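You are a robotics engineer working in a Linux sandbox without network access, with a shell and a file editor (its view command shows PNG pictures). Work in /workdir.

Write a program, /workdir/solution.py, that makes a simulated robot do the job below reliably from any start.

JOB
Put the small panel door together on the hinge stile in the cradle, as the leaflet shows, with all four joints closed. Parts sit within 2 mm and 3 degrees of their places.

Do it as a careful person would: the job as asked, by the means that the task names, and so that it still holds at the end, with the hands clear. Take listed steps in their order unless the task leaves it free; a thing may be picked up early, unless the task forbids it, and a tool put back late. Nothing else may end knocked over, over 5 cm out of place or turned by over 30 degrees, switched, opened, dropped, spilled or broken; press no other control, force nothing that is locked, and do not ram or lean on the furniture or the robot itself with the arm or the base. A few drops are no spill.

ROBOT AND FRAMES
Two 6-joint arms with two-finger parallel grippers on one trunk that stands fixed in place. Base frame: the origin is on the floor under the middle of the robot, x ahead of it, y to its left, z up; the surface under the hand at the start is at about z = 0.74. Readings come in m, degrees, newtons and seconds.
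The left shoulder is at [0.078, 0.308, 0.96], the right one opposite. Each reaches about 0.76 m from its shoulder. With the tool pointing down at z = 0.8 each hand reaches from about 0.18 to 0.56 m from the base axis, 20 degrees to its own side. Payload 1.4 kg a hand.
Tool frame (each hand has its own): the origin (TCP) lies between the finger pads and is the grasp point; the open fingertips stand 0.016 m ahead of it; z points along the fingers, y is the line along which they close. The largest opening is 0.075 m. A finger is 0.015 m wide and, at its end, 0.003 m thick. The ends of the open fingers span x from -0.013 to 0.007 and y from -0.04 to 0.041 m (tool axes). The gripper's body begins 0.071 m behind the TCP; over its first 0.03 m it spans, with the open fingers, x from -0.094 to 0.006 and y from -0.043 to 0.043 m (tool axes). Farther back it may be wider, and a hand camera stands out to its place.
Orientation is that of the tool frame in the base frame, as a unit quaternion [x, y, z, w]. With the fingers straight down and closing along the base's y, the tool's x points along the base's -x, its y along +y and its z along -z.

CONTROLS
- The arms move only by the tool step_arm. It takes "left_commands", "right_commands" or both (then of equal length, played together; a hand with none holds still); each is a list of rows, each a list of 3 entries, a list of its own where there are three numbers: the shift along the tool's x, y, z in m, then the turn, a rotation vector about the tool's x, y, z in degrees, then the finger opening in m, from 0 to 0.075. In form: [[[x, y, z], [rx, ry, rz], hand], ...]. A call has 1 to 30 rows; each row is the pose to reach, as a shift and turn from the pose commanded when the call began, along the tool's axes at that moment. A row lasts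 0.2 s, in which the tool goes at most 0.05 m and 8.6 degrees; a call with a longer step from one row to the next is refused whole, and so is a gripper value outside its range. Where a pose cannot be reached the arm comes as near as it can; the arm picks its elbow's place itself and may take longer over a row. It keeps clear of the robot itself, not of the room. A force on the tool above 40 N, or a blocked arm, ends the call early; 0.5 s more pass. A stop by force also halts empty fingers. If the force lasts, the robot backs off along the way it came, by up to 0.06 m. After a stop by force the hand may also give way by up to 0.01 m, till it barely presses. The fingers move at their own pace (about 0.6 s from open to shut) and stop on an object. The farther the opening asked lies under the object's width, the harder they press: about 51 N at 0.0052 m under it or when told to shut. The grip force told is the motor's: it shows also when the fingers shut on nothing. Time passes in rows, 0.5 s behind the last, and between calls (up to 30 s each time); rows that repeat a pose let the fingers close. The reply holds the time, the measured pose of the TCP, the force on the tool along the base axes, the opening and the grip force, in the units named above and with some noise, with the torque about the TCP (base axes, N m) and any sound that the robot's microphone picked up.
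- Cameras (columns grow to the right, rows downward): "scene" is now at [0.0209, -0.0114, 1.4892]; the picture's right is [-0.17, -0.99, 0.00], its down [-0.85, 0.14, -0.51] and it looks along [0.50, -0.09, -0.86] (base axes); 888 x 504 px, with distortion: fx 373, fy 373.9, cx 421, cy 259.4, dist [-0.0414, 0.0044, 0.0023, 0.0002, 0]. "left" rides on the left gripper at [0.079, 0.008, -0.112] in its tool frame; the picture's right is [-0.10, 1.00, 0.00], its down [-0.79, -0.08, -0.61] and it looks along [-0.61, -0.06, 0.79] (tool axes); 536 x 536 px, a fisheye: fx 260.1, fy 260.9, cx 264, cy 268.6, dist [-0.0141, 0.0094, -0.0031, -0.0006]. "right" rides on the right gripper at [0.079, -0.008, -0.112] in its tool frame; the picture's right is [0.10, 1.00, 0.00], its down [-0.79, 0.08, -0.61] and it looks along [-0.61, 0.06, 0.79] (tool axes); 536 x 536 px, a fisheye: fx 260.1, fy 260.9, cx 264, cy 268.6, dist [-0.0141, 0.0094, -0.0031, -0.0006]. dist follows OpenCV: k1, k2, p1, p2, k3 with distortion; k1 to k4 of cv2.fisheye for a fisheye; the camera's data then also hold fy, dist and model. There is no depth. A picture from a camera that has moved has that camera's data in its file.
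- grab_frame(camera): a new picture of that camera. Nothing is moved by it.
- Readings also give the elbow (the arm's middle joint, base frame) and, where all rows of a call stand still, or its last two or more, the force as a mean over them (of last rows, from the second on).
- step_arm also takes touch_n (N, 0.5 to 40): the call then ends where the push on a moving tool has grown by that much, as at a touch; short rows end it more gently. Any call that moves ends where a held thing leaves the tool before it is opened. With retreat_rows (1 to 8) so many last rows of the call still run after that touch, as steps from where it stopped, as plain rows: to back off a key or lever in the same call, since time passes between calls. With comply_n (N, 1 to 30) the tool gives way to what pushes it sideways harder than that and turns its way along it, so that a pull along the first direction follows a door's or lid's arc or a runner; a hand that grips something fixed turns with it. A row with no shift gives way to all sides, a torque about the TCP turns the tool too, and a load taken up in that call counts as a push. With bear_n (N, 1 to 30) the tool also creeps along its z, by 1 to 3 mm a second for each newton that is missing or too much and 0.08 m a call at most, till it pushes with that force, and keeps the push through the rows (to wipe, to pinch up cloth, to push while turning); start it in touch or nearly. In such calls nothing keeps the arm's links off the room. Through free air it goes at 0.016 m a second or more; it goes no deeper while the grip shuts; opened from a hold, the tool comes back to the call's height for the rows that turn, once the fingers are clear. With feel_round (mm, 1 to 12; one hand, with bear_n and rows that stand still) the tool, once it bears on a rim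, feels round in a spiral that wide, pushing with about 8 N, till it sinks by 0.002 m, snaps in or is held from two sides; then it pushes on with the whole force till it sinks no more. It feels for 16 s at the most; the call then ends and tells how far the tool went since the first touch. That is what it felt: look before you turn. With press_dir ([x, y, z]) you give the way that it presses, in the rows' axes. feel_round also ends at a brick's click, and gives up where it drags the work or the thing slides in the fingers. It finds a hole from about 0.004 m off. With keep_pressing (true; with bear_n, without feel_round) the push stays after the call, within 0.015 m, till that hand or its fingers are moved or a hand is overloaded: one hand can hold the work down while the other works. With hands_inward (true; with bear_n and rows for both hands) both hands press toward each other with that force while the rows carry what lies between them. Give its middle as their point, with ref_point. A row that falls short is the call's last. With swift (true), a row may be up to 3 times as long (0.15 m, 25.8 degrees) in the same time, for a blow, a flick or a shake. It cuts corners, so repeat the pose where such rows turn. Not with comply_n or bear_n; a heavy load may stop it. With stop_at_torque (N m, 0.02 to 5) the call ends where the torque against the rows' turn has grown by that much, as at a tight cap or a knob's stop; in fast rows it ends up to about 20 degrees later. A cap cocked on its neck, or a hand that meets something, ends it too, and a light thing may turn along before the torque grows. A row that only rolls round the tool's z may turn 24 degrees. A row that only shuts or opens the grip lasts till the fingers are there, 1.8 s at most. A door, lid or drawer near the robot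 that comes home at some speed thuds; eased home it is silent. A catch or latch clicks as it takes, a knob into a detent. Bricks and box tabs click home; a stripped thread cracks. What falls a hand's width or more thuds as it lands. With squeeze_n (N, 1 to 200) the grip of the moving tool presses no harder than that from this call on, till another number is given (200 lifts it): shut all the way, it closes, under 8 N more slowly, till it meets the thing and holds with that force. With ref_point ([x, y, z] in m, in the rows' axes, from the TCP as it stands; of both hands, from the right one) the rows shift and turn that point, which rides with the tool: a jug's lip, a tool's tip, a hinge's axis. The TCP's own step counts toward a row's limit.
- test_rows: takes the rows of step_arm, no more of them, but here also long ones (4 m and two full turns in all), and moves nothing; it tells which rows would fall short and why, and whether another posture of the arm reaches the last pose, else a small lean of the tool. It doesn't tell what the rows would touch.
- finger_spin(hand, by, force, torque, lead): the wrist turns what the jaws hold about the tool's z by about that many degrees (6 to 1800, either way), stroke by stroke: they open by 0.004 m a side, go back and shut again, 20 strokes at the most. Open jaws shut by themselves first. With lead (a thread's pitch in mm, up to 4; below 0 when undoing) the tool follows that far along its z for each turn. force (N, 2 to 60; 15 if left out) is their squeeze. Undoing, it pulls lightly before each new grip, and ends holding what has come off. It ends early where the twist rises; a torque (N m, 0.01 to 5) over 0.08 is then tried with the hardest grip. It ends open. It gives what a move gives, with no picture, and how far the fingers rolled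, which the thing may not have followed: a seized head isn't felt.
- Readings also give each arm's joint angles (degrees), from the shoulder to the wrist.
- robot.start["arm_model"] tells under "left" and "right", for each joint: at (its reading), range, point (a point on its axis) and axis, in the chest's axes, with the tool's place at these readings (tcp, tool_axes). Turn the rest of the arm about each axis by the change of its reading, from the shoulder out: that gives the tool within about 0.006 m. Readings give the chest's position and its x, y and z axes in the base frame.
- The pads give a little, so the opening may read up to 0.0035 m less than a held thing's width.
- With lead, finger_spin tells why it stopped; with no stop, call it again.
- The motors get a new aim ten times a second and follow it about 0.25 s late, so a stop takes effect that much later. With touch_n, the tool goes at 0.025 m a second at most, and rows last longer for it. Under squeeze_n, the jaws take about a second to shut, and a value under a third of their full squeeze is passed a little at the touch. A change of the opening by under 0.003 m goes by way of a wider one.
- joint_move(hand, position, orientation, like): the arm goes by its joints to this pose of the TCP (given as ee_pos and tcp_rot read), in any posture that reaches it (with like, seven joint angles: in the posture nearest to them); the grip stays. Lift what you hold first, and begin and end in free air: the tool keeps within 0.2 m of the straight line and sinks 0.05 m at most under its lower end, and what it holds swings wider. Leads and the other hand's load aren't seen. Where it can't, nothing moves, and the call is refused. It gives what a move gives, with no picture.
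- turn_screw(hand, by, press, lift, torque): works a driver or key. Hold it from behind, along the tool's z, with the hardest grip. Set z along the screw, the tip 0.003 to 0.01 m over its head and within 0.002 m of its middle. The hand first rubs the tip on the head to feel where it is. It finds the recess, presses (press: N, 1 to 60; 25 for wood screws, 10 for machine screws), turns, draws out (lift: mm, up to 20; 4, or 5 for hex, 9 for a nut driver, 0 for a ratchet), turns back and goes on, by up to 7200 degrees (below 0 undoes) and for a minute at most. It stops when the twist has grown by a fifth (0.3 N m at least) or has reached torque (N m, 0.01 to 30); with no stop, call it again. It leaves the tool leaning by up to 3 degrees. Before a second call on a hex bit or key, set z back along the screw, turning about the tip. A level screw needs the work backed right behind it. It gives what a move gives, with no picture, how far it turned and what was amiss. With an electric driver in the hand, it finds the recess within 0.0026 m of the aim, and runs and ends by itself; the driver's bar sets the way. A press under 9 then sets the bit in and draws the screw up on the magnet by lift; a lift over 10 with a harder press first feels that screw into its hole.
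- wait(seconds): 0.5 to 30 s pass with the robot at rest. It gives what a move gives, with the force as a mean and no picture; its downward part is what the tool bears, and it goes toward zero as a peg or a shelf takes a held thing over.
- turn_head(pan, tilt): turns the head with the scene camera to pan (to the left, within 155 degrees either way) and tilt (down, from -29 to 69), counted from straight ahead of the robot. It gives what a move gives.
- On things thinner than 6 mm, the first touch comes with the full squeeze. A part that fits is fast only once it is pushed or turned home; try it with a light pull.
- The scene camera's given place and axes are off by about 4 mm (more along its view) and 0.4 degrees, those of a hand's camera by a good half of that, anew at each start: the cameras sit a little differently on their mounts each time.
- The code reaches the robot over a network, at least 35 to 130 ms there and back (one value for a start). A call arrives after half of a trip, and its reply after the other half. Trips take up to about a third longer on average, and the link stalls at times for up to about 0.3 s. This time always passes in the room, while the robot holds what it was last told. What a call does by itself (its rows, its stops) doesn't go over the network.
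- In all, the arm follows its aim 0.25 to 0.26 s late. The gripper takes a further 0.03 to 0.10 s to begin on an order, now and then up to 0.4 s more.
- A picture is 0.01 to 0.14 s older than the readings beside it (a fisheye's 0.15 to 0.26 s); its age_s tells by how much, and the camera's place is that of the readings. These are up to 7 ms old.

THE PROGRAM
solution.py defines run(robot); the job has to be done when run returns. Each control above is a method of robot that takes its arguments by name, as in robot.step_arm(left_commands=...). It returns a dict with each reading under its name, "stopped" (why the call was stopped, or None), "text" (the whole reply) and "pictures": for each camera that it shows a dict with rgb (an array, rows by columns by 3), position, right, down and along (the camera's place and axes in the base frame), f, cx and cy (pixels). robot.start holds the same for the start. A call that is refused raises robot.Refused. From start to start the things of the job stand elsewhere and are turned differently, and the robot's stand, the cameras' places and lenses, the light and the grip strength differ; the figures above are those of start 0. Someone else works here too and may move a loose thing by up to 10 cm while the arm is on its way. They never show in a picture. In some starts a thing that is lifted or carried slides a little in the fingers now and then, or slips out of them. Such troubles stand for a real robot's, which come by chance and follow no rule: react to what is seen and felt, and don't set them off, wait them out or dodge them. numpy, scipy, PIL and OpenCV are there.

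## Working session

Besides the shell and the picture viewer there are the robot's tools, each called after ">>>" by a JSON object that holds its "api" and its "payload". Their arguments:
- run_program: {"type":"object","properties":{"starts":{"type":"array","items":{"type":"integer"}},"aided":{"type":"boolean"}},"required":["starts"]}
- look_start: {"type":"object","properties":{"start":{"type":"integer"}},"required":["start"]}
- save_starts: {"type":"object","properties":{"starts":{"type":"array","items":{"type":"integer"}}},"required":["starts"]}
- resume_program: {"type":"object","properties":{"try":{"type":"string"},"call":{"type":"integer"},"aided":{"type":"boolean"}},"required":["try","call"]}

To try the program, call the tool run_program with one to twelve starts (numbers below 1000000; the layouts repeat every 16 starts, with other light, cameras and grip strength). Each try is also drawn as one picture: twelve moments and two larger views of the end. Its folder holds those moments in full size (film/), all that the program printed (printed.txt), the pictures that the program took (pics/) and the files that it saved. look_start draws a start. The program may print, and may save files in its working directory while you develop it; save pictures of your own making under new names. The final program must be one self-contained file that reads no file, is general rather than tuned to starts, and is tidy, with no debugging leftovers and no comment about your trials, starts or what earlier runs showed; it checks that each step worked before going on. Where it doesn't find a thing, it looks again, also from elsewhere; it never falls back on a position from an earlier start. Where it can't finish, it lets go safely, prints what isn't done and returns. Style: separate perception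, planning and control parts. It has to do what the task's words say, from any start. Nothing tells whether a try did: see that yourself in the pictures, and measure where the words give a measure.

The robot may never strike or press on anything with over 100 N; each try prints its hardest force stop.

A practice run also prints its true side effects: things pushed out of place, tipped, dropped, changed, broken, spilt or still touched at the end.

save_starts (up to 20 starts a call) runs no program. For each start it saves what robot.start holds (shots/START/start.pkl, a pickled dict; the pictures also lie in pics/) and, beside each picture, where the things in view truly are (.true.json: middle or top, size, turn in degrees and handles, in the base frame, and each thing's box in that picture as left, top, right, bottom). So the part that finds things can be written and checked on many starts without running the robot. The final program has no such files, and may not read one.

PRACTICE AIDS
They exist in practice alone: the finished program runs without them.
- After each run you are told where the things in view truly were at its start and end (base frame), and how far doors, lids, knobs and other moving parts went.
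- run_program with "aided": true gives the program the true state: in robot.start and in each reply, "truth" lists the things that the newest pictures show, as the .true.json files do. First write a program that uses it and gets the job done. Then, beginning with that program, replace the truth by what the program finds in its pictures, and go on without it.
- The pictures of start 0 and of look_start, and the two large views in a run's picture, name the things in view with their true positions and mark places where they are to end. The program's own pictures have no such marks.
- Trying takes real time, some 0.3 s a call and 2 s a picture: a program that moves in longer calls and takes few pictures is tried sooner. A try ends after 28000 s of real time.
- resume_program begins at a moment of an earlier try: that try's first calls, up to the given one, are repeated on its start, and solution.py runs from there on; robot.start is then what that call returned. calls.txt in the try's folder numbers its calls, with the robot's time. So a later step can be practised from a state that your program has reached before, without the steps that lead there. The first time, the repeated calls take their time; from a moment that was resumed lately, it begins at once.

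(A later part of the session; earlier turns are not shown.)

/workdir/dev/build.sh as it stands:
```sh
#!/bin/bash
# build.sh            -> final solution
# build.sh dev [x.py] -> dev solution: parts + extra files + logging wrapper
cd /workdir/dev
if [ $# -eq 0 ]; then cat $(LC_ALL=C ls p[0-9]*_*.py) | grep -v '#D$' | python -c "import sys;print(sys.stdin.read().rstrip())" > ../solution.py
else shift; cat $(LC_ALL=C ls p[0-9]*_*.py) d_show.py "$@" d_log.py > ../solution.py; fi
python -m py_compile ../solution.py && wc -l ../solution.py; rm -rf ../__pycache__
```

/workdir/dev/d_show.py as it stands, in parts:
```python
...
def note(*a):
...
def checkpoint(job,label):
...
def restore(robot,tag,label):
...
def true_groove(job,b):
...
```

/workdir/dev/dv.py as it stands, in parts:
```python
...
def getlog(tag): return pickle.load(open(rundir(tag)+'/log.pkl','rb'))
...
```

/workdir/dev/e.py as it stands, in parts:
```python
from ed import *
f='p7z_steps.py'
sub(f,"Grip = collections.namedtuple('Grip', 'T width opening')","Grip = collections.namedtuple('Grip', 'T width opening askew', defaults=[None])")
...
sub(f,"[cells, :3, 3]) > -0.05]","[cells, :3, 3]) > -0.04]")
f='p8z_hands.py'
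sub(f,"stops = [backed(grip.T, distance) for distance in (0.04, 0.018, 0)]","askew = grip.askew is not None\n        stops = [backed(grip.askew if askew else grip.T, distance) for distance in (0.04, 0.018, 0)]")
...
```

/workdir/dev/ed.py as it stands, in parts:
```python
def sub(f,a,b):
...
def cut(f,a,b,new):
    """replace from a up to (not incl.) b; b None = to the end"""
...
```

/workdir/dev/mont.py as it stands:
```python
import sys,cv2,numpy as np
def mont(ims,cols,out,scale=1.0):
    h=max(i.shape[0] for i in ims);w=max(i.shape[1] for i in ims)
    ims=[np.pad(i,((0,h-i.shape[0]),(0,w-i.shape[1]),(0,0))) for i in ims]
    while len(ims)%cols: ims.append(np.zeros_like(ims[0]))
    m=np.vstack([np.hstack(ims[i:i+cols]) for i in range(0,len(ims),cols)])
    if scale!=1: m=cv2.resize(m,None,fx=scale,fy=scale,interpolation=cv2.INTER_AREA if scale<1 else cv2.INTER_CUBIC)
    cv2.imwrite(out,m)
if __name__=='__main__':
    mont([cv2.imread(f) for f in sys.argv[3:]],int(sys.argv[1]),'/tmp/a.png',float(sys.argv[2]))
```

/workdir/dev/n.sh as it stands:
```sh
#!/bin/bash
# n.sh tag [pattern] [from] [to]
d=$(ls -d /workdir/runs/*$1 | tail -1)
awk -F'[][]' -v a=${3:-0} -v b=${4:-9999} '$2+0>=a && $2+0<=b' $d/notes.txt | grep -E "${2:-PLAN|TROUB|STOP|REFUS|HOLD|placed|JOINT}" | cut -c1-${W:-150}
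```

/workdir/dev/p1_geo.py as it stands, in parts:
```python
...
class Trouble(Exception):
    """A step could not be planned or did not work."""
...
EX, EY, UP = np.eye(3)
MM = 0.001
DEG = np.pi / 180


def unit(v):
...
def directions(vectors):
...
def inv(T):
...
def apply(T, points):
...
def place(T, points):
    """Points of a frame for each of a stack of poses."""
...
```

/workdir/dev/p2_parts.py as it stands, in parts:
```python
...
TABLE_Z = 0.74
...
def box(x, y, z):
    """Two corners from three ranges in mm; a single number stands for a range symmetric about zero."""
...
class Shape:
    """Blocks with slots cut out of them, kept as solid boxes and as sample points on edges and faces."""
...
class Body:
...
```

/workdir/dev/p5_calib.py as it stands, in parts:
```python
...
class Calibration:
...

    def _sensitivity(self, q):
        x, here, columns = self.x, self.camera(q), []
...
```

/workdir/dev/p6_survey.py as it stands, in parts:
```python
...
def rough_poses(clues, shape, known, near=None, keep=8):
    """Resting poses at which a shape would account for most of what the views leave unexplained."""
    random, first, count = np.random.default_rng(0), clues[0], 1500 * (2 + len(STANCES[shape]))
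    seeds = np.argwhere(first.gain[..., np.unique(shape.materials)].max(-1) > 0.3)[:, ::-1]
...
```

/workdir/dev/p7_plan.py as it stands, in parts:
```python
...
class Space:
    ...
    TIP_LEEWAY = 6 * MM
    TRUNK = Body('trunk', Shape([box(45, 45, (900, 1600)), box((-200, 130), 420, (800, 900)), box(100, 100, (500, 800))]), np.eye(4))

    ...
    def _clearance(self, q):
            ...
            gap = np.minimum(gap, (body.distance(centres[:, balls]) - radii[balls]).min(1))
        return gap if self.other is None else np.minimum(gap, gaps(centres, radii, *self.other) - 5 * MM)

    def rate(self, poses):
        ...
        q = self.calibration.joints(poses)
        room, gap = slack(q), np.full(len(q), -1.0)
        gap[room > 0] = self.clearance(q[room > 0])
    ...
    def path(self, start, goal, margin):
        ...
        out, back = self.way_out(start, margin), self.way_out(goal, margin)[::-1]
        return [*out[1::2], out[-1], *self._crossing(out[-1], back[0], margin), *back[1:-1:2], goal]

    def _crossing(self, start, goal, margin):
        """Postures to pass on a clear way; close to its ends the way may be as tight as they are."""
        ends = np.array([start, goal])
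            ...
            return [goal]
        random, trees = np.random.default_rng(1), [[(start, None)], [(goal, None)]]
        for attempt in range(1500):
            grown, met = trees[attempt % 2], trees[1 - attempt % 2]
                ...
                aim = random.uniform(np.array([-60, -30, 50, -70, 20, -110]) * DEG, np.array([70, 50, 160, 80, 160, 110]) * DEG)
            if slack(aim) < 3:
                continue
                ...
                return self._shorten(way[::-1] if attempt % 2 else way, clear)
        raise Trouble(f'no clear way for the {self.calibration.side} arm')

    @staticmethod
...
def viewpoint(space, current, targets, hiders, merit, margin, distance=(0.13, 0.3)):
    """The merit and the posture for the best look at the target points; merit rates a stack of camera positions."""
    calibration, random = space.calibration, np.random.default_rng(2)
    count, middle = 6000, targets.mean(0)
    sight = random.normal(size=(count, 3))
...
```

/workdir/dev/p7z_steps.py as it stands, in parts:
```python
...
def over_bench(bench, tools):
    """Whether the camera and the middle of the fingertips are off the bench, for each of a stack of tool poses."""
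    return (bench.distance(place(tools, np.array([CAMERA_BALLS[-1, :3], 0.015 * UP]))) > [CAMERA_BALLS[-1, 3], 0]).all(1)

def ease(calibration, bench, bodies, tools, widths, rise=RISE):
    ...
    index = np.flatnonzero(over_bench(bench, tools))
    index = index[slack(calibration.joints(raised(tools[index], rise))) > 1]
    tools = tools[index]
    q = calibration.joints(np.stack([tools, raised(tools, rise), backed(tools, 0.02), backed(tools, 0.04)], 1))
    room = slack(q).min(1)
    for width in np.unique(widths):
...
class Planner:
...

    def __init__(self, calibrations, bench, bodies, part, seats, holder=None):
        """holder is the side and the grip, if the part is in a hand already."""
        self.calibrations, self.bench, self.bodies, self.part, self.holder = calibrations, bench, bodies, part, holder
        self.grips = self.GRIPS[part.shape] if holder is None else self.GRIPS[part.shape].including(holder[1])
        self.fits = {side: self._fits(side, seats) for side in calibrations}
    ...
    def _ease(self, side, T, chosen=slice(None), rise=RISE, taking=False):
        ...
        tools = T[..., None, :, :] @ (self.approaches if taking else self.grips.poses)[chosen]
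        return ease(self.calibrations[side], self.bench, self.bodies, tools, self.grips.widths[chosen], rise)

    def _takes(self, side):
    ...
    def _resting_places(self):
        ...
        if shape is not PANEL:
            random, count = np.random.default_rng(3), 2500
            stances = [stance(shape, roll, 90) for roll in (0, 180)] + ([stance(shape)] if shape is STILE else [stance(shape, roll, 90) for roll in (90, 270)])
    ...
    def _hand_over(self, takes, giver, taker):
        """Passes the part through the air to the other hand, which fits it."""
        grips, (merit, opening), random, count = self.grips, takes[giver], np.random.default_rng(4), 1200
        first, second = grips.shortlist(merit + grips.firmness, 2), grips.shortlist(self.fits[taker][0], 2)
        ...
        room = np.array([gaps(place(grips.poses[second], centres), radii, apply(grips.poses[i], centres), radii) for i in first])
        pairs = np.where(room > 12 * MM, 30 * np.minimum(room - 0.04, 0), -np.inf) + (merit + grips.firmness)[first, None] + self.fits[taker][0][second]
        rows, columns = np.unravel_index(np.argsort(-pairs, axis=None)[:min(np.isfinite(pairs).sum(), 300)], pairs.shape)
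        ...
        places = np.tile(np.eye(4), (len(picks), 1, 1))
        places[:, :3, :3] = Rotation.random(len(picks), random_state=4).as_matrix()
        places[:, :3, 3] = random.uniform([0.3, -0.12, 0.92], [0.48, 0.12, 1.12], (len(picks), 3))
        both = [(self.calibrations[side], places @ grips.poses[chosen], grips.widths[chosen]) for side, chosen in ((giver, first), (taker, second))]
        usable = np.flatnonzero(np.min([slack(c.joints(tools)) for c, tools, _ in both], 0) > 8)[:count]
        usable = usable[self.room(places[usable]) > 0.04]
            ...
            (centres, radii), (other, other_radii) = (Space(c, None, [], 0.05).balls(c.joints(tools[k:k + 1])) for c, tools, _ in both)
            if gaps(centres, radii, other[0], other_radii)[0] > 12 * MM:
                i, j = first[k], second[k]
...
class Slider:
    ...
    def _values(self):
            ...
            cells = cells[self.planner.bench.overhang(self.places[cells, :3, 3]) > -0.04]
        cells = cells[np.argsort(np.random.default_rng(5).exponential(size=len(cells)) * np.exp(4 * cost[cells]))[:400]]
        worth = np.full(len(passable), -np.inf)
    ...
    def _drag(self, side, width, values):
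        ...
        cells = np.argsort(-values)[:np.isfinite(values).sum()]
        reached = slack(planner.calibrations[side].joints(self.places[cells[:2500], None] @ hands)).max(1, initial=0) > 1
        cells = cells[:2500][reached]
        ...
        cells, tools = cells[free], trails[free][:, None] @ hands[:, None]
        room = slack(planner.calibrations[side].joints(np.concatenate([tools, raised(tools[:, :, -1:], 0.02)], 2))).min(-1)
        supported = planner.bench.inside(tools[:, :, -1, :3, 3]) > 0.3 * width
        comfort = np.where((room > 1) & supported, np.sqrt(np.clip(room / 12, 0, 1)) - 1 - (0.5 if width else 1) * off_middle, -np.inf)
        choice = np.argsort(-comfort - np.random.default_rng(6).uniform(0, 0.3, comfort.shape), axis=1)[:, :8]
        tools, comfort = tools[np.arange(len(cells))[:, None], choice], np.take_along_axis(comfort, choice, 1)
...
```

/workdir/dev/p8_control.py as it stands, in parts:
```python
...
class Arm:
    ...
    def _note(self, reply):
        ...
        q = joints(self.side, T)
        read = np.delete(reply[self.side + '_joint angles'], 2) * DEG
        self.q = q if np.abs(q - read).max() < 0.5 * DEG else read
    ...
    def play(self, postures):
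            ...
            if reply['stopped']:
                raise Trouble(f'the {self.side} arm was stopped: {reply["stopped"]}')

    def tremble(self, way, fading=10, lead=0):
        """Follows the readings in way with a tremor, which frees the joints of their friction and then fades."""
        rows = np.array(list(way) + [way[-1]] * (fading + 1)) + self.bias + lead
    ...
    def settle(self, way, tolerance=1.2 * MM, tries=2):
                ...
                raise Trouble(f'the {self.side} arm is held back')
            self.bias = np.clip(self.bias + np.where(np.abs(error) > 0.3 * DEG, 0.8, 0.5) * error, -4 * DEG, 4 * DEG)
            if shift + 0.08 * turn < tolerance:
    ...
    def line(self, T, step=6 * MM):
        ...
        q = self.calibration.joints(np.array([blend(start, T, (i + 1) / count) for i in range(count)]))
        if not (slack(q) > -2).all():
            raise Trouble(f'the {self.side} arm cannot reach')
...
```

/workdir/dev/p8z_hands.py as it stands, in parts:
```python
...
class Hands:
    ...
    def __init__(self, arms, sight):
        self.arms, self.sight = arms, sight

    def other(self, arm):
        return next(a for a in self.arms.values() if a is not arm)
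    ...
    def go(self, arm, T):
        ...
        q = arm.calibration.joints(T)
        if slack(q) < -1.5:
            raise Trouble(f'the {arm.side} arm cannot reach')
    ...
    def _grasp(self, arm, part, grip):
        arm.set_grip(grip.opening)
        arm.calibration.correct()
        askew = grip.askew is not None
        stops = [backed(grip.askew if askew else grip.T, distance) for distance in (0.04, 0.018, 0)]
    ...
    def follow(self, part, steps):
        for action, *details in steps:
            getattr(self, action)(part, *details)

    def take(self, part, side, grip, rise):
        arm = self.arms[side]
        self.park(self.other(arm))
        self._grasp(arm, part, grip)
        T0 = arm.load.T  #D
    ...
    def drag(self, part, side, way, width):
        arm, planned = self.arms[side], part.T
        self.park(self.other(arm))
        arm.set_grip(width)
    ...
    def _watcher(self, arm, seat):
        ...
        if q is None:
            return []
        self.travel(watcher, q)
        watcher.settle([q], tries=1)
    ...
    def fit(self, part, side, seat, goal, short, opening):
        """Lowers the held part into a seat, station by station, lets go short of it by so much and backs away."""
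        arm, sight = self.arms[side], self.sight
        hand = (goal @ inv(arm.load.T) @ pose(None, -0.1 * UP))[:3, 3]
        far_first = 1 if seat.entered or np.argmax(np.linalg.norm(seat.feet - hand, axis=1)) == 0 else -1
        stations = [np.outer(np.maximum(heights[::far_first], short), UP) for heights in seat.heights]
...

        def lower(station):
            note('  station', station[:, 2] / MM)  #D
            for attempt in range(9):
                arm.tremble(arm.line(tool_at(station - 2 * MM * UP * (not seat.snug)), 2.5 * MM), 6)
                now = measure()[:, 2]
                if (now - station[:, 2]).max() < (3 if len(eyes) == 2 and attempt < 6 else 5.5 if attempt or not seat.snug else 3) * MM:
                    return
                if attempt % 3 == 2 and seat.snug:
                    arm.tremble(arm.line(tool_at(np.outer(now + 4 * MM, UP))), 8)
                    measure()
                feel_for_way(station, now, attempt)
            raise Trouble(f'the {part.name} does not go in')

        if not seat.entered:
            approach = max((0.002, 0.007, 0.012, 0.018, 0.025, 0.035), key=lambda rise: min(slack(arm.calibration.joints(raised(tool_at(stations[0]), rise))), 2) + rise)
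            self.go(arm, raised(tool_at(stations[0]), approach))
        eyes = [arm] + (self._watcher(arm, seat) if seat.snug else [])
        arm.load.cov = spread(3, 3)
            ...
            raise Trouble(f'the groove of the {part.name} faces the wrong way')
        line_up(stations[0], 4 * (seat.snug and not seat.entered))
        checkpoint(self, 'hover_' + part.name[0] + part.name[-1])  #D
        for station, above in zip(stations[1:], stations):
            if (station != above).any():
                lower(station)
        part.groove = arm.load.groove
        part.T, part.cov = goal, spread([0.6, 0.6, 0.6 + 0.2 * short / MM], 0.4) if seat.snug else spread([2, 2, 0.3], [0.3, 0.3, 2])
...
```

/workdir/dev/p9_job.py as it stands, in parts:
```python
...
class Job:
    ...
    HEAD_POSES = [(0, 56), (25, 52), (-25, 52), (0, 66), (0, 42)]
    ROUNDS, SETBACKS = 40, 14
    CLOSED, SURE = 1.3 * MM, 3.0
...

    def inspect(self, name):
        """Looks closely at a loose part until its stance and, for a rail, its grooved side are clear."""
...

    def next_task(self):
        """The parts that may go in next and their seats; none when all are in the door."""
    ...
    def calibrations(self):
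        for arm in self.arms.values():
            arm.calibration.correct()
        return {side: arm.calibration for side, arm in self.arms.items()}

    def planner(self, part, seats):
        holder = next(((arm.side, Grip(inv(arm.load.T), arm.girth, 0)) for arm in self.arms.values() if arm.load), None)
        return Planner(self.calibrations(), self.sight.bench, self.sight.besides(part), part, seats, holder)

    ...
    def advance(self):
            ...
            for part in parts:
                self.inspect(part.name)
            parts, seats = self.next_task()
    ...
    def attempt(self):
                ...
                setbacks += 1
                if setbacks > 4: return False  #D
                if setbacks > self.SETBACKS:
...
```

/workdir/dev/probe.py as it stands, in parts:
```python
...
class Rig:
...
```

View /tmp/a.jpg

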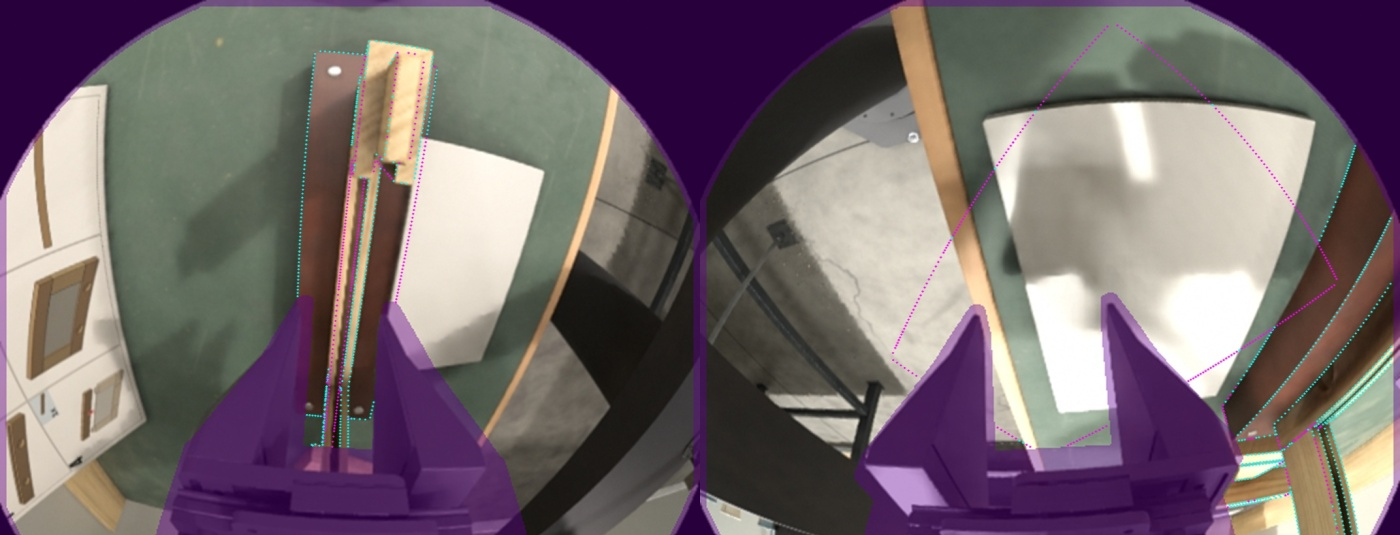

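```bash
cd /workdir/dev; cat ed.py; mkdir -p bak/c8; cp p*.py bak/c8/; PYTHONPATH=. python - <<'E'
from ed import *
sub('p5_calib.py','''    def _sensitivity(self, q):''','''    def slack(self, q):
        """Degrees left to the joints' limits, both as read and as they truly stand."""
        return np.minimum(slack(q), slack(q + self.bend(q)) + 1)

    def room(self, T):
        return self.slack(self.joints(T))

    def _sensitivity(self, q):''')
sub('p7_plan.py','room, gap = slack(q), np.full','room, gap = self.calibration.slack(q), np.full')
sub('p7_plan.py','if slack(aim) < 3:','if self.calibration.slack(aim) < 2:')
sub('p7z_steps.py','index[slack(calibration.joints(raised(tools[index], rise))) > 1]','index[calibration.room(raised(tools[index], rise)) > 1]')
sub('p7z_steps.py','room = slack(q).min(1)','room = calibration.slack(q).min(1)')
sub('p7z_steps.py','[slack(c.joints(tools)) for c','[c.room(tools) for c')
sub('p7z_steps.py','slack(planner.calibrations[side].joints(self.places[cells[:2500], None] @ hands)).max','planner.calibrations[side].room(self.places[cells[:2500], None] @ hands).max')
sub('p7z_steps.py','slack(planner.calibrations[side].joints(np.concatenate([tools, raised(tools[:, :, -1:], 0.02)], 2))).min','planner.calibrations[side].room(np.concatenate([tools, raised(tools[:, :, -1:], 0.02)], 2)).min')
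sub('p8_control.py','if not (slack(q) > -2).all():','if not (self.calibration.slack(q) > -2).all():')
sub('p8z_hands.py','if slack(q) < -1.5:','if arm.calibration.slack(q) < -1.5:')
sub('p8z_hands.py','min(slack(arm.calibration.joints(raised(tool_at(stations[0]), rise))), 2)','min(arm.calibration.room(raised(tool_at(stations[0]), rise)), 2)')
# guard
sub('p7_plan.py','Shape([box(45, 45, (900, 1600)), box((-200, 130), 420, (800, 900)), box(100, 100, (500, 800))])','Shape([box(70, 70, (900, 1600)), box((-200, 155), 430, (760, 910))])')
sub('p7_plan.py','*self.other) - 5 * MM)','*self.other) - 14 * MM)')
sub('p7z_steps.py','other[0], other_radii)[0] > 12 * MM:','other[0], other_radii)[0] > 22 * MM:')
sub('p7z_steps.py','np.where(room > 12 * MM,','np.where(room > 22 * MM,')
sub('p8_control.py','''                raise Trouble(f'the {self.side} arm was stopped: {reply["stopped"]}')
''','''                raise Trouble(f'the {self.side} arm was stopped: {reply["stopped"]}')
            if 'out of reach' in reply['text']:
                raise Trouble(f'the {self.side} arm fell short')
''')
sub('p8_control.py','-4 * DEG, 4 * DEG)','-2.2 * DEG, 2.2 * DEG)')
sub('p7z_steps.py','''    """Whether the camera and the middle of the fingertips are off the bench, for each of a stack of tool poses."""
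    return (bench.distance(place(tools, np.array([CAMERA_BALLS[-1, :3], 0.015 * UP]))) > [CAMERA_BALLS[-1, 3], 0]).all(1)''',
'''    """Whether the fingertips are off the bench and the camera looks over it, for each of a stack of tool poses."""
    camera, tips = place(tools, np.array([CAMERA_BALLS[-1, :3], 0.015 * UP])).swapaxes(0, 1)
    return (camera[:, 2] > TABLE_Z + 0.018) & (bench.distance(tips) > 0)''')
# path fallback and shared randomness
sub('p1_geo.py','DEG = np.pi / 180\n','DEG = np.pi / 180\nRANDOM = np.random.default_rng(0)\n')
sub('p7_plan.py','''        return [*out[1::2], out[-1], *self._crossing(out[-1], back[0], margin), *back[1:-1:2], goal]
''','''        crossing = self._crossing(out[-1], back[0], margin) or self._crossing(out[-1], back[0], margin - 0.01)
        if not crossing:
            raise Trouble(f'there is no clear way for the {self.calibration.side} arm')
        return [*out[1::2], out[-1], *crossing, *back[1:-1:2], goal]
''')
sub('p7_plan.py','''        raise Trouble(f'no clear way for the {self.calibration.side} arm')
''','''        return []
''')
sub('p7_plan.py','"""Postures to pass on a clear way; close','"""Postures to pass on a clear way, if one is found; close')
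sub('p7_plan.py','''        random, trees = np.random.default_rng(1), [[(start, None)], [(goal, None)]]
        for attempt in range(1500):''','''        trees = [[(start, None)], [(goal, None)]]
        for attempt in range(1000):''')
sub('p7_plan.py','''    calibration, random = space.calibration, np.random.default_rng(2)
    count, middle = 6000, targets.mean(0)''','''    calibration, count, middle = space.calibration, 6000, targets.mean(0)''')
sub('p7z_steps.py','random, count = np.random.default_rng(3), 2500','count = 2500')
sub('p7z_steps.py','grips, (merit, opening), random, count = self.grips, takes[giver], np.random.default_rng(4), 1200','grips, (merit, opening), count = self.grips, takes[giver], 1200')
sub('p7z_steps.py','random_state=4)','random_state=RANDOM)')
sub('p7z_steps.py','np.random.default_rng(5).','RANDOM.')
sub('p7z_steps.py','np.random.default_rng(6).','RANDOM.')
sub('p6_survey.py','random, first, count = np.random.default_rng(0), clues[0],','first, count = clues[0],')
import re
for f in ('p6_survey.py','p7_plan.py','p7z_steps.py'):
    s=open(f).read();s=re.sub(r'(?<![.\w])random\.','RANDOM.',s);open(f,'w').write(s)
E
grep -n "random" p[0-9]*.py | cut -c1-170
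```

```text
def sub(f,a,b):
    s=open(f).read();assert s.count(a)==1,(f,a[:60],s.count(a));open(f,'w').write(s.replace(a,b))
def cut(f,a,b,new):
    """replace from a up to (not incl.) b; b None = to the end"""
    s=open(f).read();assert s.count(a)==1,(f,a,s.count(a));i=s.index(a);j=len(s) if b is None else s.index(b,i+1);open(f,'w').write(s[:i]+new+s[j:])
p1_geo.py:24:RANDOM = np.random.default_rng(0)
p2_parts.py:110:        rows = np.random.default_rng(0).permutation(rows)[:300]
p4_vision.py:266:    random, origin = np.random.default_rng(seed), node.T[:3, 3]
p4_vision.py:296:    draws = np.vstack([np.zeros(6), random.normal(size=(900, 6)) * random.uniform(0.4, 1.3, (900, 1))])
p4_vision.py:299:        draws = np.vstack([best, np.repeat(best, 25, 0) + scale * random.normal(size=(25 * survivors, 6))])
p6z_sight.py:25:        shell = Rotation.random(40, random_state=0).apply(EX)
p7z_steps.py:307:        places[:, :3, :3] = Rotation.random(len(picks), random_state=RANDOM).as_matrix()
```

```bash
cd /workdir/dev; PYTHONPATH=. python - <<'E'
from ed import *
cut('p8z_hands.py','        def lower(station):','        if not seat.entered:\n            approach','''        def lower(station):
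            """Returns whether the part got down to the station without straying from the seat."""
            note('  station', station[:, 2] / MM)  #D
            for attempt in range(7):
                arm.tremble(arm.line(tool_at(station - 2 * MM * UP * (not seat.snug)), 2.5 * MM), 6)
                offsets = measure()
                now, astray = offsets[:, 2], np.abs(offsets[:, :2]).max() * seat.snug
                if (now - station[:, 2]).max() < (3 if len(eyes) == 2 and attempt < 5 else 5.5 if attempt or not seat.snug else 3) * MM:
                    return astray < 9 * MM
                if astray > (9 if attempt < 2 else 4.5) * MM or attempt == 6:
                    return False
                if attempt % 3 == 2 and seat.snug:
                    arm.tremble(arm.line(tool_at(np.outer(now + 4 * MM, UP))), 8)
                    measure()
                feel_for_way(station, now, attempt)

''')
sub('p8z_hands.py','''        line_up(stations[0], 4 * (seat.snug and not seat.entered))
        checkpoint(self, 'hover_' + part.name[0] + part.name[-1])  #D
        for station, above in zip(stations[1:], stations):
            if (station != above).any():
                lower(station)
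''','''        for _ in range(3):
            line_up(stations[0], 4 * (seat.snug and not seat.entered))
            checkpoint(self, 'hover_' + part.name[0] + part.name[-1])  #D
            if all(lower(station) for station, above in zip(stations[1:], stations) if (station != above).any()):
                break
            note('  AGAIN')  #D
            arm.tremble(arm.line(raised(arm.tool, (stations[0] - seat.offsets(arm.held.T))[:, 2].max()), 3 * MM), 4)
            measure()
        else:
            raise Trouble(f'the {part.name} does not go in')
''')
# shunning
sub('p8z_hands.py','''        self.arms, self.sight = arms, sight
''','''        self.arms, self.sight = arms, sight
        self.purpose, self.mishaps = None, []
''')
sub('p8z_hands.py','''        for action, *details in steps:
            getattr(self, action)(part, *details)
''','''        """Does the steps; the side and tool pose at which one goes wrong are kept, so that the next plan tries another."""
        try:
            for action, *details in steps:
                getattr(self, action)(part, *details)
        except Trouble:
            self.mishaps.append(self.purpose)
            raise
''')
sub('p8z_hands.py','''        arm.set_grip(grip.opening)
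        arm.calibration.correct()
        askew''','''        self.purpose = arm.side, part.T @ grip.T
        arm.set_grip(grip.opening)
        arm.calibration.correct()
        askew''')
sub('p8z_hands.py','''        arm = self.arms[side]
        self.park(self.other(arm))
        self._grasp(''','''        arm, self.purpose = self.arms[side], (side, part.T @ grip.T)
        self.park(self.other(arm))
        self._grasp(''')
sub('p8z_hands.py','''        self.purpose = arm.side, part.T @ grip.T
''','')
sub('p8z_hands.py','''        arm, planned = self.arms[side], part.T
''','''        arm, planned, self.purpose = self.arms[side], part.T, (side, way[0])
''')
sub('p8z_hands.py','''        arm, sight = self.arms[side], self.sight
''','''        arm, sight = self.arms[side], self.sight
        self.purpose = side, goal @ inv(arm.load.T)
''')
sub('p7z_steps.py','''    def __init__(self, calibrations, bench, bodies, part, seats, holder=None):
        """holder is the side and the grip, if the part is in a hand already."""
        self.calibrations, self.bench, self.bodies, self.part, self.holder = calibrations, bench, bodies, part, holder
''','''    def __init__(self, calibrations, bench, bodies, part, seats, holder=None, mishaps=()):
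        """holder is the side and the grip, if the part is in a hand already; mishaps are sides and tool poses that failed."""
        self.calibrations, self.bench, self.bodies, self.part = calibrations, bench, bodies, part
        self.holder, self.mishaps = holder, mishaps
''')
sub('p7z_steps.py','''        return ease(self.calibrations[side], self.bench, self.bodies, tools, self.grips.widths[chosen], rise)
''','''        merit, opening = ease(self.calibrations[side], self.bench, self.bodies, tools, self.grips.widths[chosen], rise)
        return merit - self.distrust(side, tools), opening

    def distrust(self, side, tools):
        """A penalty for each of a stack of tool poses, which grows with the mishaps at poses like it."""
        count = sum((np.linalg.norm(tools[..., :3, 3] - T[:3, 3], axis=-1) < 0.045) & ((tools[..., :3, :3] * T[:3, :3]).sum((-1, -2)) > 1 + 2 * np.cos(20 * DEG))
                    for failed, T in self.mishaps if failed == side)
        return 0.35 * count ** 2
''')
sub('p7z_steps.py','''        choice = np.argsort(-comfort''','''        comfort -= 2.5 * planner.distrust(side, self.part.T @ hands)
        choice = np.argsort(-comfort''')
sub('p9_job.py','part, seats, holder)','part, seats, holder, self.hands.mishaps)')
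sub('p9_job.py','''        for arm in self.arms.values():
            arm.synchronise()
            with contextlib.suppress(Trouble):
                self.hands.withdraw(arm)''','''        for arm in sorted(self.arms.values(), key=lambda arm: bool(arm.load)):
            arm.synchronise()
            with contextlib.suppress(Trouble, self.robot.Refused):
                self.hands.withdraw(arm)''')
sub('p9_job.py','ROUNDS, SETBACKS = 40, 14','ROUNDS, SETBACKS = 60, 20')
sub('p9_job.py','if setbacks > 4: return False','if setbacks > 7: return False')
cut('p9_job.py','    def inspect(self, name):','    def next_task','''    def find_anew(self, part):
        """Looks at the spot from two sides and finds the part's pose afresh."""
        middle, views = part.T[:3, 3], [self.sight.scene]
        for side in (1, -1):
            slant = unit(UP + 0.8 * side * unit(np.cross(UP, part.T[:3, part.shape.bounds[1].argmax()]) + 1e-3 * EX))
            fit = self.hands.peek(self.arms.values(), part.corners, lambda eyes: 4 * directions(eyes - middle) @ slant, (0.17, 0.26), room=0.03)
            views = fit.views + views
        found = self.sight.discover(part.name, views, (middle, 0.12))
        if found is None:
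            self.sight.bodies.remove(part)
            raise Trouble(f'the {part.name} was lost from sight')
        found.doubtful = False
        return found

    def find_groove(self, rail):
        """Looks at a rail's narrow faces until it is clear which is grooved. Returns whether it lies as it was thought to."""
        for face in (1, -1):
            normal, middle = face * rail.T[:3, 0], apply(rail.T, 0.0235 * face * EX)
            if normal[2] > -0.5 and abs(rail.groove) < self.SURE:
                targets = apply(rail.T, [(0.0235 * face, 0, z) for z in np.linspace(-0.05, 0.05, 9)])
                fit = self.hands.peek(self.arms.values(), targets, lambda eyes: 0.9 * (eyes - middle) @ normal / ((eyes - middle) ** 2).sum(1),
                                      (0.11, 0.2), [rail])
                if not self.sight.confirms(rail, fit):
                    return False
        return True

    def inspect(self, part):
        """Looks closely at a loose part until its stance and, for a rail, its grooved side are clear."""
        if part.doubtful or (part.shape is RAIL and not self.find_groove(part)):
            part = self.find_anew(part)
            if part.shape is RAIL:
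                self.find_groove(part)
        part.face_groove()
        if part.shape is RAIL: note('groove', part.name, round(part.groove, 1), 'true', true_groove(self, part))  #D

''')
sub('p9_job.py','self.inspect(part.name)','self.inspect(part)')
E
sed -n '/def fit/,/def press/p' p8z_hands.py | grep -n "line_up\|measure()" ; ./build.sh dev; cat plantest.py; cat e9.py
```

```text
12:        def measure():
20:        def line_up(offsets, tries):
23:                if np.abs(measure() - offsets)[:, :2].max() < 0.9 * MM:
42:                offsets = measure()
50:                    measure()
58:        measure()
62:            line_up(stations[0], 4 * (seat.snug and not seat.entered))
68:            measure()
2521 ../solution.py
from dv import *
LAY=pickle.load(open('layouts.pkl','rb'))
def layout(i):
    b,B=LAY[i];bench=Bench.__new__(Bench);c=b[:,:2];e=np.roll(c,-1,0)-c;bench.inward=directions(e[:,::-1]*[-1,1]);bench.levels=(c*bench.inward).sum(1);bench.front=np.argmin(e[:,1]);B={n:Body(n,globals()[s],T) for n,s,T in B};C=B['cradle'].T
    if i==1: B['rail 2'].T=spun(stance(RAIL,0,64)[None],np.array([-16*DEG]),[.542,.217,0])[0]
    if i==8: B['rail 1'].T=spun(stance(RAIL,0,90,19)[None],np.array([-43*DEG]),[.567,.169,0])[0]
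    if i==10: B['rail 2'].T=spun(stance(RAIL,90,90)[None],np.array([B['rail 2'].T[1,2]*0+np.arctan2(B['rail 2'].T[0,2],-B['rail 2'].T[1,2])]),[*B['rail 2'].T[:2,3],0])[0]
    return bench,B,C
cal={s:Calibration(s) for s in SIDES}
if __name__=='__main__':
  for i in map(int,sys.argv[2:]) if sys.argv[2:] else range(16):
    bench,B,C=layout(i);t=time.time()
    def P(n,F): return Planner(cal,bench,[b for b in B.values() if b is not B[n]],B[n],F).plan()
    F=[Seat.in_door(RAIL,C,e) for e in (-1,1)]
    if 'r' in sys.argv[1]:
      for n in ('rail 1','rail 2'):
        print(i,n,B[n].T[:2,3],' || '.join(say(P(n,[f]),B[n],C) for f in F),round(time.time()-t))
    B['rail 1'].T,B['rail 2'].T=F[0].home,F[1].home
    if 'p' in sys.argv[1]:
      for n,sh in (('panel',PANEL),('stile',STILE)):
        f=Seat.in_door(sh,C);print(i,n,say(P(n,[f]),B[n],C),round(time.time()-t));B[n].T=f.home
def run(robot):
    job=Job(robot);H=job.hands
    for arm in job.arms.values():
        arm.synchronise();arm.play([PARKED])
    job.survey();arm=job.arms['left'];job.calibrate(arm)
    name=min(('rail 1','rail 2'),key=lambda n:np.linalg.norm(job.sight.named(n).T[:2,3]-[.73,.35]))
    tests=[(.055,0,-46,[-.03,0]),(.055,0,-48,[-.03,0]),(0,0,-46,[-.03,0]),(0,45,-43,[0,.03]),(0,-75,-43,[0,.03]),(0,90,-55,[0,.03]),(0,0,-43,[0,.03]),(0,-45,-33,[-.02,.02]),(.055,0,-43,[-.03,0]),(.055,0,-33,[-.03,0]),(0,0,-20,[-.03,0]),(0,75,-20,[-.03,0]),(0,0,-20,[.03,0])]
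    for w,roll,tilt,d in tests:
        try:
            part=job.sight.named(name);T0=part.T.copy()
            out=unit((T0[:3,3]-[.06,.3,0])*[1,1,0]);ac=unit(np.cross(T0[:3,2],UP));ac*=np.sign(ac@out)
            T=touching(np.array([*(T0[:2,3]-.003*ac[:2]),.759]),np.cross(UP,ac if w else out),roll,tilt)
            try: H.drag(part,'left',np.array([T,shifted(T,np.array([*d,0]))]),w)
            except Trouble as e:
                print(' ',e);job.recover();job.survey()
            print(w,roll,tilt,d,'moved',difference(job.sight.named(name).T,T0)[:2]/MM,T0[:2,3]*1e3)
        except Trouble as e: print('fail',e)
```

```bash
cd /workdir/dev; cat > e11.py <<'E'
def run(robot):
    job=restore(robot,'019_start64','hover_pl')
    job.hands.purpose,job.hands.mishaps=None,[]
    for a in job.arms.values():
        a._note(robot.start);a.load=None;a.grip=min(a.width,OPEN);a.bias=np.zeros(6)
    job.recover();print(job.attempt());job.retire()
E
./build.sh dev e11.py; sed -n '320,326p' ../runs/019_start64/calls.txt | cut -c1-100
```

```text
2527 ../solution.py
320 857.4 s step_arm
321 859.2 s step_arm
322 862.0 s step_arm
323 862.0 s grab_frame
324 863.9 s joint_move
325 866.9 s step_arm
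326 867.7 s joint_move
```

>>> {"api": "resume_program", "payload": {"try": "019_start64", "call": 323, "aided": true}}

```text
start 64: the program ran to its end; ended at 1431 s after 175 calls; force stops 1, the hardest at 40 N; side effects: door panel on the floor; picture: runs/021_start64/film.png
truly, at the start (base frame, m): door rail middle [0.655, 0.076, 0.749], turned 155.0 degrees; door rail middle [0.364, 0.401, 0.749], turned 28.0 degrees; plywood panel middle [0.542, -0.384, 0.81], turned -14.0 degrees; plain stile middle [0.523, -0.462, 0.78], turned -14.0 degrees; hinge stile middle [0.5, -0.11, 0.774], turned -90.0 degrees; panel rest middle [0.533, -0.423, 0.755], turned -14.0 degrees; rail rest middle [0.471, 0.221, 0.755], turned -114.0 degrees
truly, at the end (base frame, m): door rail middle [0.5, -0.228, 0.852], turned 90.0 degrees; door rail middle [0.5, 0.007, 0.852], turned -90.0 degrees; plywood panel middle [0.254, -0.403, 0.066], turned -178.0 degrees; plain stile middle [0.523, -0.462, 0.78], turned -14.0 degrees; panel rest middle [0.533, -0.423, 0.755], turned -14.0 degrees; rail rest middle [0.47, 0.221, 0.755], turned -114.0 degrees
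Setback: the panel is not where it was.
Setback: the right arm fell short.
Setback: the right arm fell short.
Setback: the left arm fell short.
Setback: the right arm fell short.
Setback: the right arm fell short.
Setback: the panel is not where it was.
Setback: the right arm was stopped: stopped in row 1 (right hand): the force on the tool passed its limit at 40 N (the readings are from after the stop); the commanded pose is now the measured one.
False
calls 175 cpu 168
```

```bash
cd /workdir/dev; W=210 ./n.sh 021_start64 . | grep -v -E "settle|CHECK|stock|look"; python - <<'E'
from dv import *
import re
L=getlog('021_start64')
for i,(n,k,r) in enumerate(L):
    t=r.get('text','')
    for m in re.findall(r'((\w+) hand out of reach.*)',t): print(i,m[0][:200].replace('hand out of reach, approached as far as the arm can',''),r[m[1]+'_joint angles'],r[m[1]+'_ee_pos'])
im=cv2.imread('/workdir/runs/021_start64/film.png')
cv2.imwrite('/tmp/a.jpg',im)
E
```

```text
[7] discover panel ([1.1, 0.73, 78.0, 1.91], array([ 355.7, -120.9,  743. ]), array([-0. , 10. , -0.1]))
[7] PLAN panel -3.5 drag l by [-30. -90. -45.] tilt 32 w0.055
[13]   confirms panel 0.7 219 1.0
[20]   confirms panel 0.01 199 0.86
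[20] TROUBLE the panel is not where it was
[33] discover panel ([0.8, 0.59, 358.0, 1.46], array([ 332.2, -179.4,  743.2]), array([ 0.1, 10. , -0. ]))
[33] PLAN panel -2.6 take r w6/34 at[-86   0 -53] tilt90; HAND [ 0.4 -0.1  1.1] to w6 at[39  0 57]; fit l x0.0 z[ 9  0 -4] short 12
[36] TROUBLE the right arm fell short
[42] PLAN panel -3.0 take r w6/34 at[-86   0 -53] tilt90; HAND [ 0.3 -0.   1.1] to w6 at[39  0 57]; fit l x0.0 z[ 9  0 -4] short 12
[44] TROUBLE the right arm fell short
[50] PLAN panel -3.4 drag l by [ -0. -90. -45.] tilt 43 w0.055
[56]   confirms panel 0.75 221 1.0
[59] TROUBLE the left arm fell short
[66] PLAN panel -3.3 drag l by [  0. -75. -45.] tilt 43 w0.055
[71]   confirms panel 0.62 206 1.0
[78]   confirms panel 0.66 219 1.0
[81] PLAN panel -2.4 take r w6/34 at[-86   0 -52] tilt90; HAND [ 0.4 -0.1  1. ] to w6 at[39  0 57]; fit l x0.0 z[ 9  0 -4] short 12
[85]   confirms panel 0.52 103 1.0
[86] TROUBLE the right arm fell short
[92] PLAN panel -2.7 take r w6/34 at[-86   0 -52] tilt90; HAND [ 0.4 -0.1  0.9] to w6 at[39  0 57]; fit l x0.0 z[ 9  0 -4] short 12
[97]   confirms panel 0.52 104 1.0
[98] TROUBLE the right arm fell short
[104] PLAN panel -3.3 drag r by [  0. -45. -60.] tilt 39 w0.055
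[108]   confirms panel 0.64 154 1.0
[115]   confirms panel 0.57 137 1.0
[117] PLAN panel -3.0 drag r by [-15.  -0. -45.] tilt 0 w0.055
[122]   confirms panel 0.66 168 1.0
[128]   confirms panel 0.01 174 0.91
[128] TROUBLE the panel is not where it was
[141] discover panel ([0.96, 0.56, 322.0, 1.61], array([ 353.8, -275.7,  743.9]), array([-0. , 10. , -0.1]))
[141] PLAN panel -3.1 drag r by [ -30. -120.  -30.] tilt 32 w0.055
[145]   confirms panel 0.62 215 1.0
[151]   confirms panel 0.52 222 1.0
[153] PLAN panel -2.7 take r w6/34 at[-86   0 -44] tilt90; HAND [0.4 0.  1. ] to w6 at[39  0 57]; fit l x0.0 z[ 9  0 -4] short 12
[158]   confirms panel 0.71 96 1.0
[161]   confirms panel 0.7 86 1.0
[164]   confirms panel 0.65 80 1.0
[167]   confirms panel 0.61 71 1.0
[169] before close [-7.2  0.5  2.8  1.   1.6  0.8]
[170] STOP stopped in row 1 (right hand): the force on the tool passed its limit at 40 N (the readings are from after the stop); the commanded pose is now the me
[170] TROUBLE the right arm was stopped: stopped in row 1 (right hand): the force on the tool passed its limit at 40 N (the readings are from after the stop); the commanded pose is now the measured one
36 right : row 10 (row 10: the arm would meet the robot's body; short by 0.029 m and 1.0 degrees) [-47.0, 32.1, 0.0, 134.5, 69.3, 45.9, 110.4] [0.267, -0.3086, 0.8541]
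44 right : row 16 (row 16: the arm would meet the robot's body; short by 0.013 m and 7.0 degrees) [-52.1, 36.1, 0.0, 123.0, 61.8, 63.0, 69.9] [0.2555, -0.3684, 0.822]
59 left : row 6 (row 6: the arm would meet the robot's body; short by 0.006 m and 1.0 degrees) [68.5, 52.9, 0.0, 83.6, 9.8, 116.8, 30.9] [0.3091, -0.1825, 0.7679]
86 right : row 1 (row 1: the arm would meet the robot's body; short by 0.004 m and 1.0 degrees) [-63.9, 62.7, 0.0, 106.6, 78.1, 60.9, 100.9] [0.2453, -0.4087, 0.7676]
98 right : row 1 (row 1: the arm would meet the robot's body; short by 0.005 m and 1.0 degrees) [-64.4, 62.5, 0.0, 106.9, 77.8, 61.3, 100.6] [0.2433, -0.4095, 0.7673]
```

View /tmp/a.jpg

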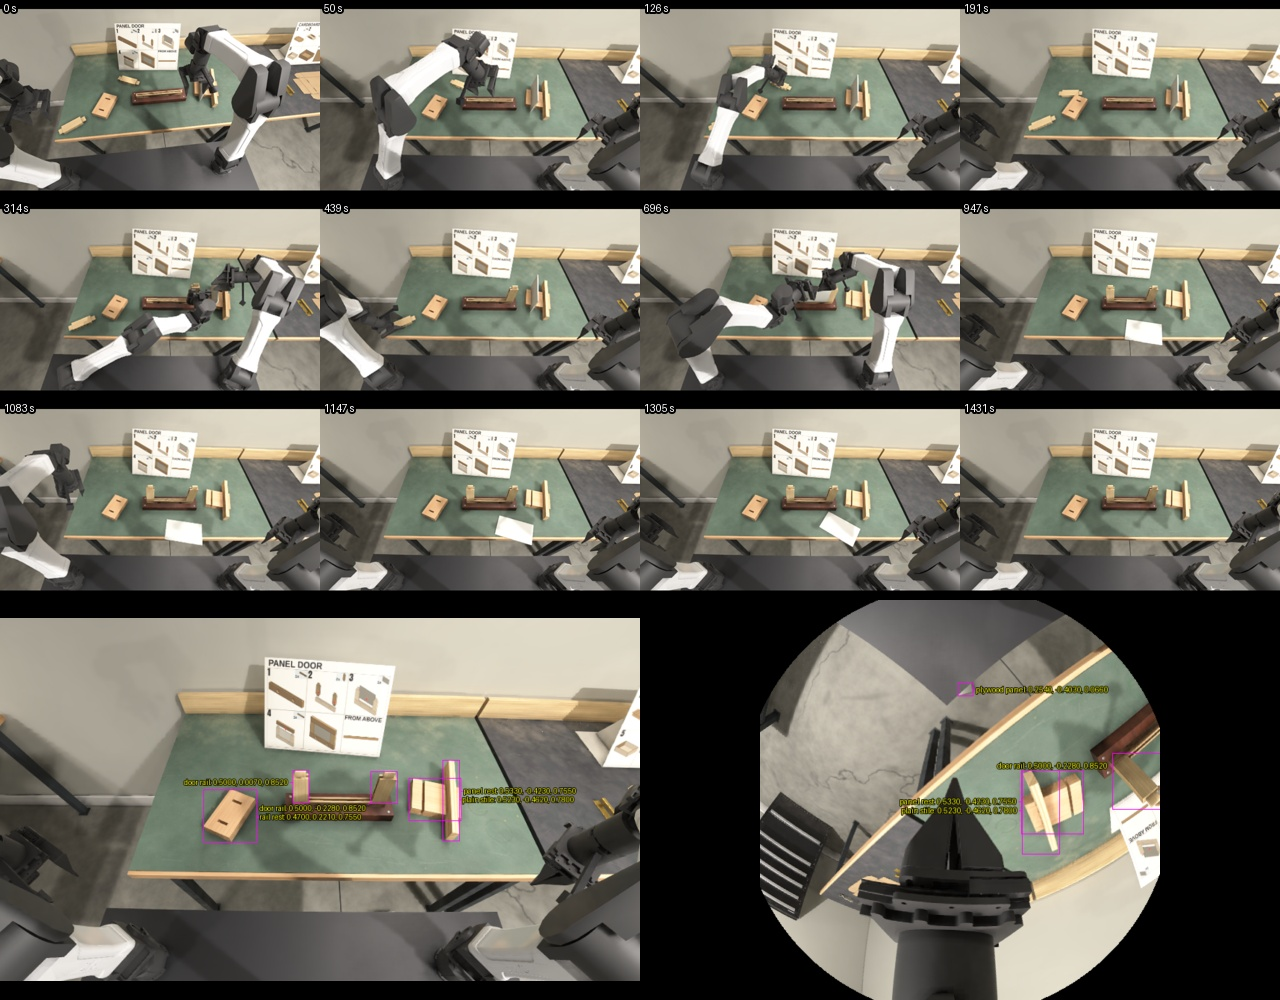

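```bash
cd /workdir/dev; python - <<'E'
from dv import *
for side,q in (('right',[-47,32.1,134.5,69.3,45.9,110.4]),('right',[-52.1,36.1,123,61.8,63,69.9]),('left',[68.5,52.9,83.6,9.8,116.8,30.9]),('right',[-63.9,62.7,106.6,78.1,60.9,100.9])):
    q=np.array(q)*DEG;sp=Space(Calibration(side),None,[],.034);c,r=sp.balls(q[None]);d=Space.TRUNK.distance(c[0])-r
    own=len(sp.radii);d[own:own+1]=1
    print(' | '.join(f'{i-own} {(c[0][i]*1e3).round().astype(int)} r{r[i]*1e3:.0f} d{d[i]*1000:.0f}' for i in np.argsort(d)[:4]))
E
python v.py 021_start64 161 167; cat slips.py; W=200 ./n.sh 021_start64 . 153 175 | grep settle
```

```text
-20 [ 178 -360  907] r15 d8 | -19 [ 180 -373  879] r15 d10 | -18 [ 181 -385  851] r15 d11 | -7 [ 209 -433  907] r33 d21
-20 [ 179 -451  845] r15 d17 | -17 [ 195 -439  859] r15 d26 | -23 [ 195 -429  845] r12 d28 | -14 [ 211 -427  872] r15 d41
-2 [ 180 -121  801] r24 d1 | -1 [ 186 -110  802] r24 d7 | 1 [ 145   85 1119] r60 d16 | -3 [ 204 -128  826] r13 d36
-20 [ 160 -464  822] r15 d19 | -23 [ 183 -450  815] r12 d23 | -19 [ 159 -474  793] r15 d29 | -17 [ 184 -466  822] r15 d31
from dv import *
for d in sorted(glob.glob('../runs/0[1-9][0-9]_*/log.pkl')):
    if int(d.split('/')[2][:3])<int(sys.argv[1]): continue
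    txt=open(d.replace('log.pkl','notes.txt')).read()
    if 'left the tool' not in txt and 'slipped' not in txt: continue
    L=pickle.load(open(d,'rb'))
    for i,(n,k,r) in enumerate(L):
        if r.get('stopped') and 'left the tool' in r['stopped']:
            s='left' if 'left_commands' in k else 'right'
            j=i
            while not(L[j][0]=='step_arm' and s+'_commands' in L[j][1] and L[j][1][s+'_commands'][0][2]>0): j-=1
            while not(L[j][0]=='step_arm' and s+'_commands' in L[j][1] and L[j][1][s+'_commands'][0][2]==0): j+=1
            g=L[j][2];print(d.split('/')[2],i,'gripped at',j,'w',g[s+'_grip_width'],'F',g[s+'_grip_force'],'dt',round(r['time']-g['time'],1),'move',(np.array(r[s+'_ee_pos'])-g[s+'_ee_pos'])*1e3,r.get('sound',''))
[165]   settle [  7.8   2.4  -2.6  -8.  -12.8  -7. ] 6.7mm 1.72 bias [ 1.1 -0.1 -0.9  1.2 -1.   1.5]
[166]   settle [  7.8   1.6  -3.5  -7.3 -11.1  -2.7] 6.3mm 1.32 bias [  7.3   1.1  -2.2  -5.2 -11.2  -4.1]
[168]   settle [  9.7   0.4  -2.2  -8.5 -14.1  -2.8] 7.3mm 1.53 bias [ 13.5   1.9  -5.  -11.  -20.1  -5.4]
[169]   settle [  7.2  -0.4   0.7 -11.5 -18.3  -5.9] 7.6mm 2.11 bias [ 21.3   2.1  -6.1 -17.9 -22.   -6.9]
```

View /tmp/a.jpg

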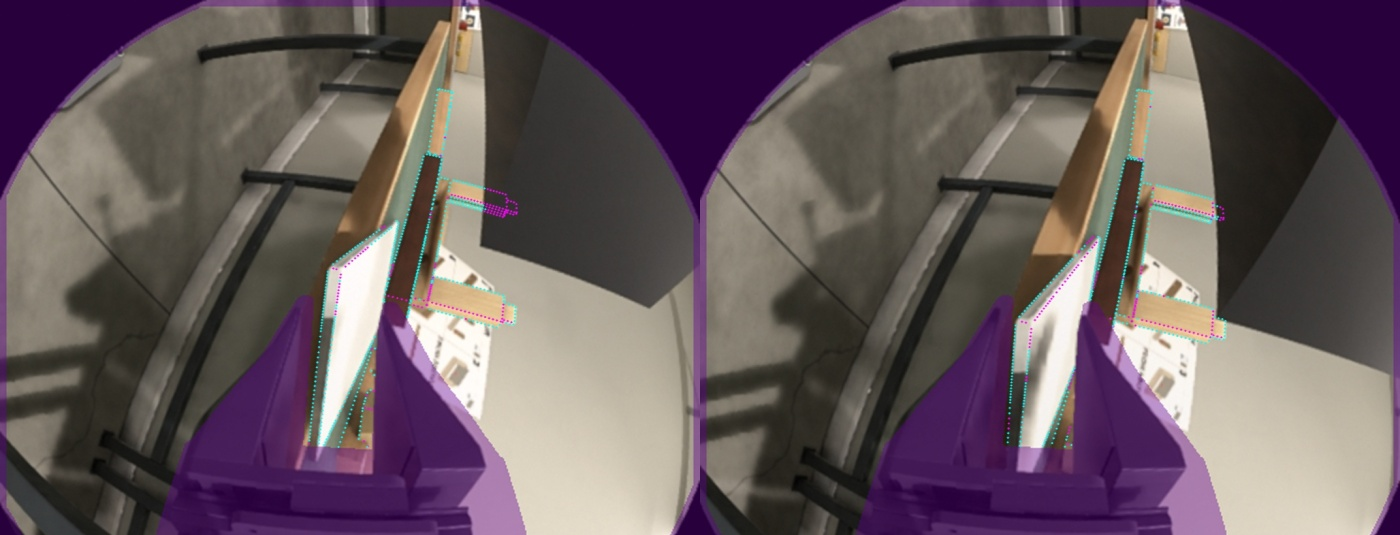

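```bash
cd /workdir/dev; python slips.py 10; ls ../runs | wc -l
```

```text
015_start29 144 gripped at 143 w 0.0054 F 57.8 dt 4.0 move [-3.2 -0.3 27.8] 
016_start49 77 gripped at 74 w 0.0441 F 57.6 dt 10.0 move [ 121.4 -109.3  191.2] 
016_start49 271 gripped at 268 w 0.044 F 57.8 dt 10.1 move [  45.  -567.8  170.8] 
016_start53 117 gripped at 114 w 0.0442 F 51.2 dt 7.2 move [ 58.7  16.9 116.7] 
016_start53 185 gripped at 184 w 0.0051 F 50.8 dt 3.4 move [-0.8  0.  32.3] 
016_start54 66 gripped at 63 w 0.0443 F 49.7 dt 9.6 move [  31.4 -307.2  166.6] 
017_start56 162 gripped at 161 w 0.044 F 50.3 dt 3.9 move [-2.7  2.1 27.2] 
017_start58 222 gripped at 219 w 0.0442 F 59.0 dt 11.1 move [119.  -76.7 146.9] 
019_start70 114 gripped at 113 w 0.0443 F 49.8 dt 3.2 move [-2.5  0.6 30. ] 
019_start71 116 gripped at 115 w 0.0441 F 60.1 dt 2.8 move [ 2.6 -0.9 32.9] 
58Traceback (most recent call last):
  File "/workdir/dev/slips.py", line 4, in <module>
    txt=open(d.replace('log.pkl','notes.txt')).read()
        ~~~~^^^^^^^^^^^^^^^^^^^^^^^^^^^^^^^^^^
FileNotFoundError: [Errno 2] No such file or directory: '../runs/020_start0/notes.txt'
```

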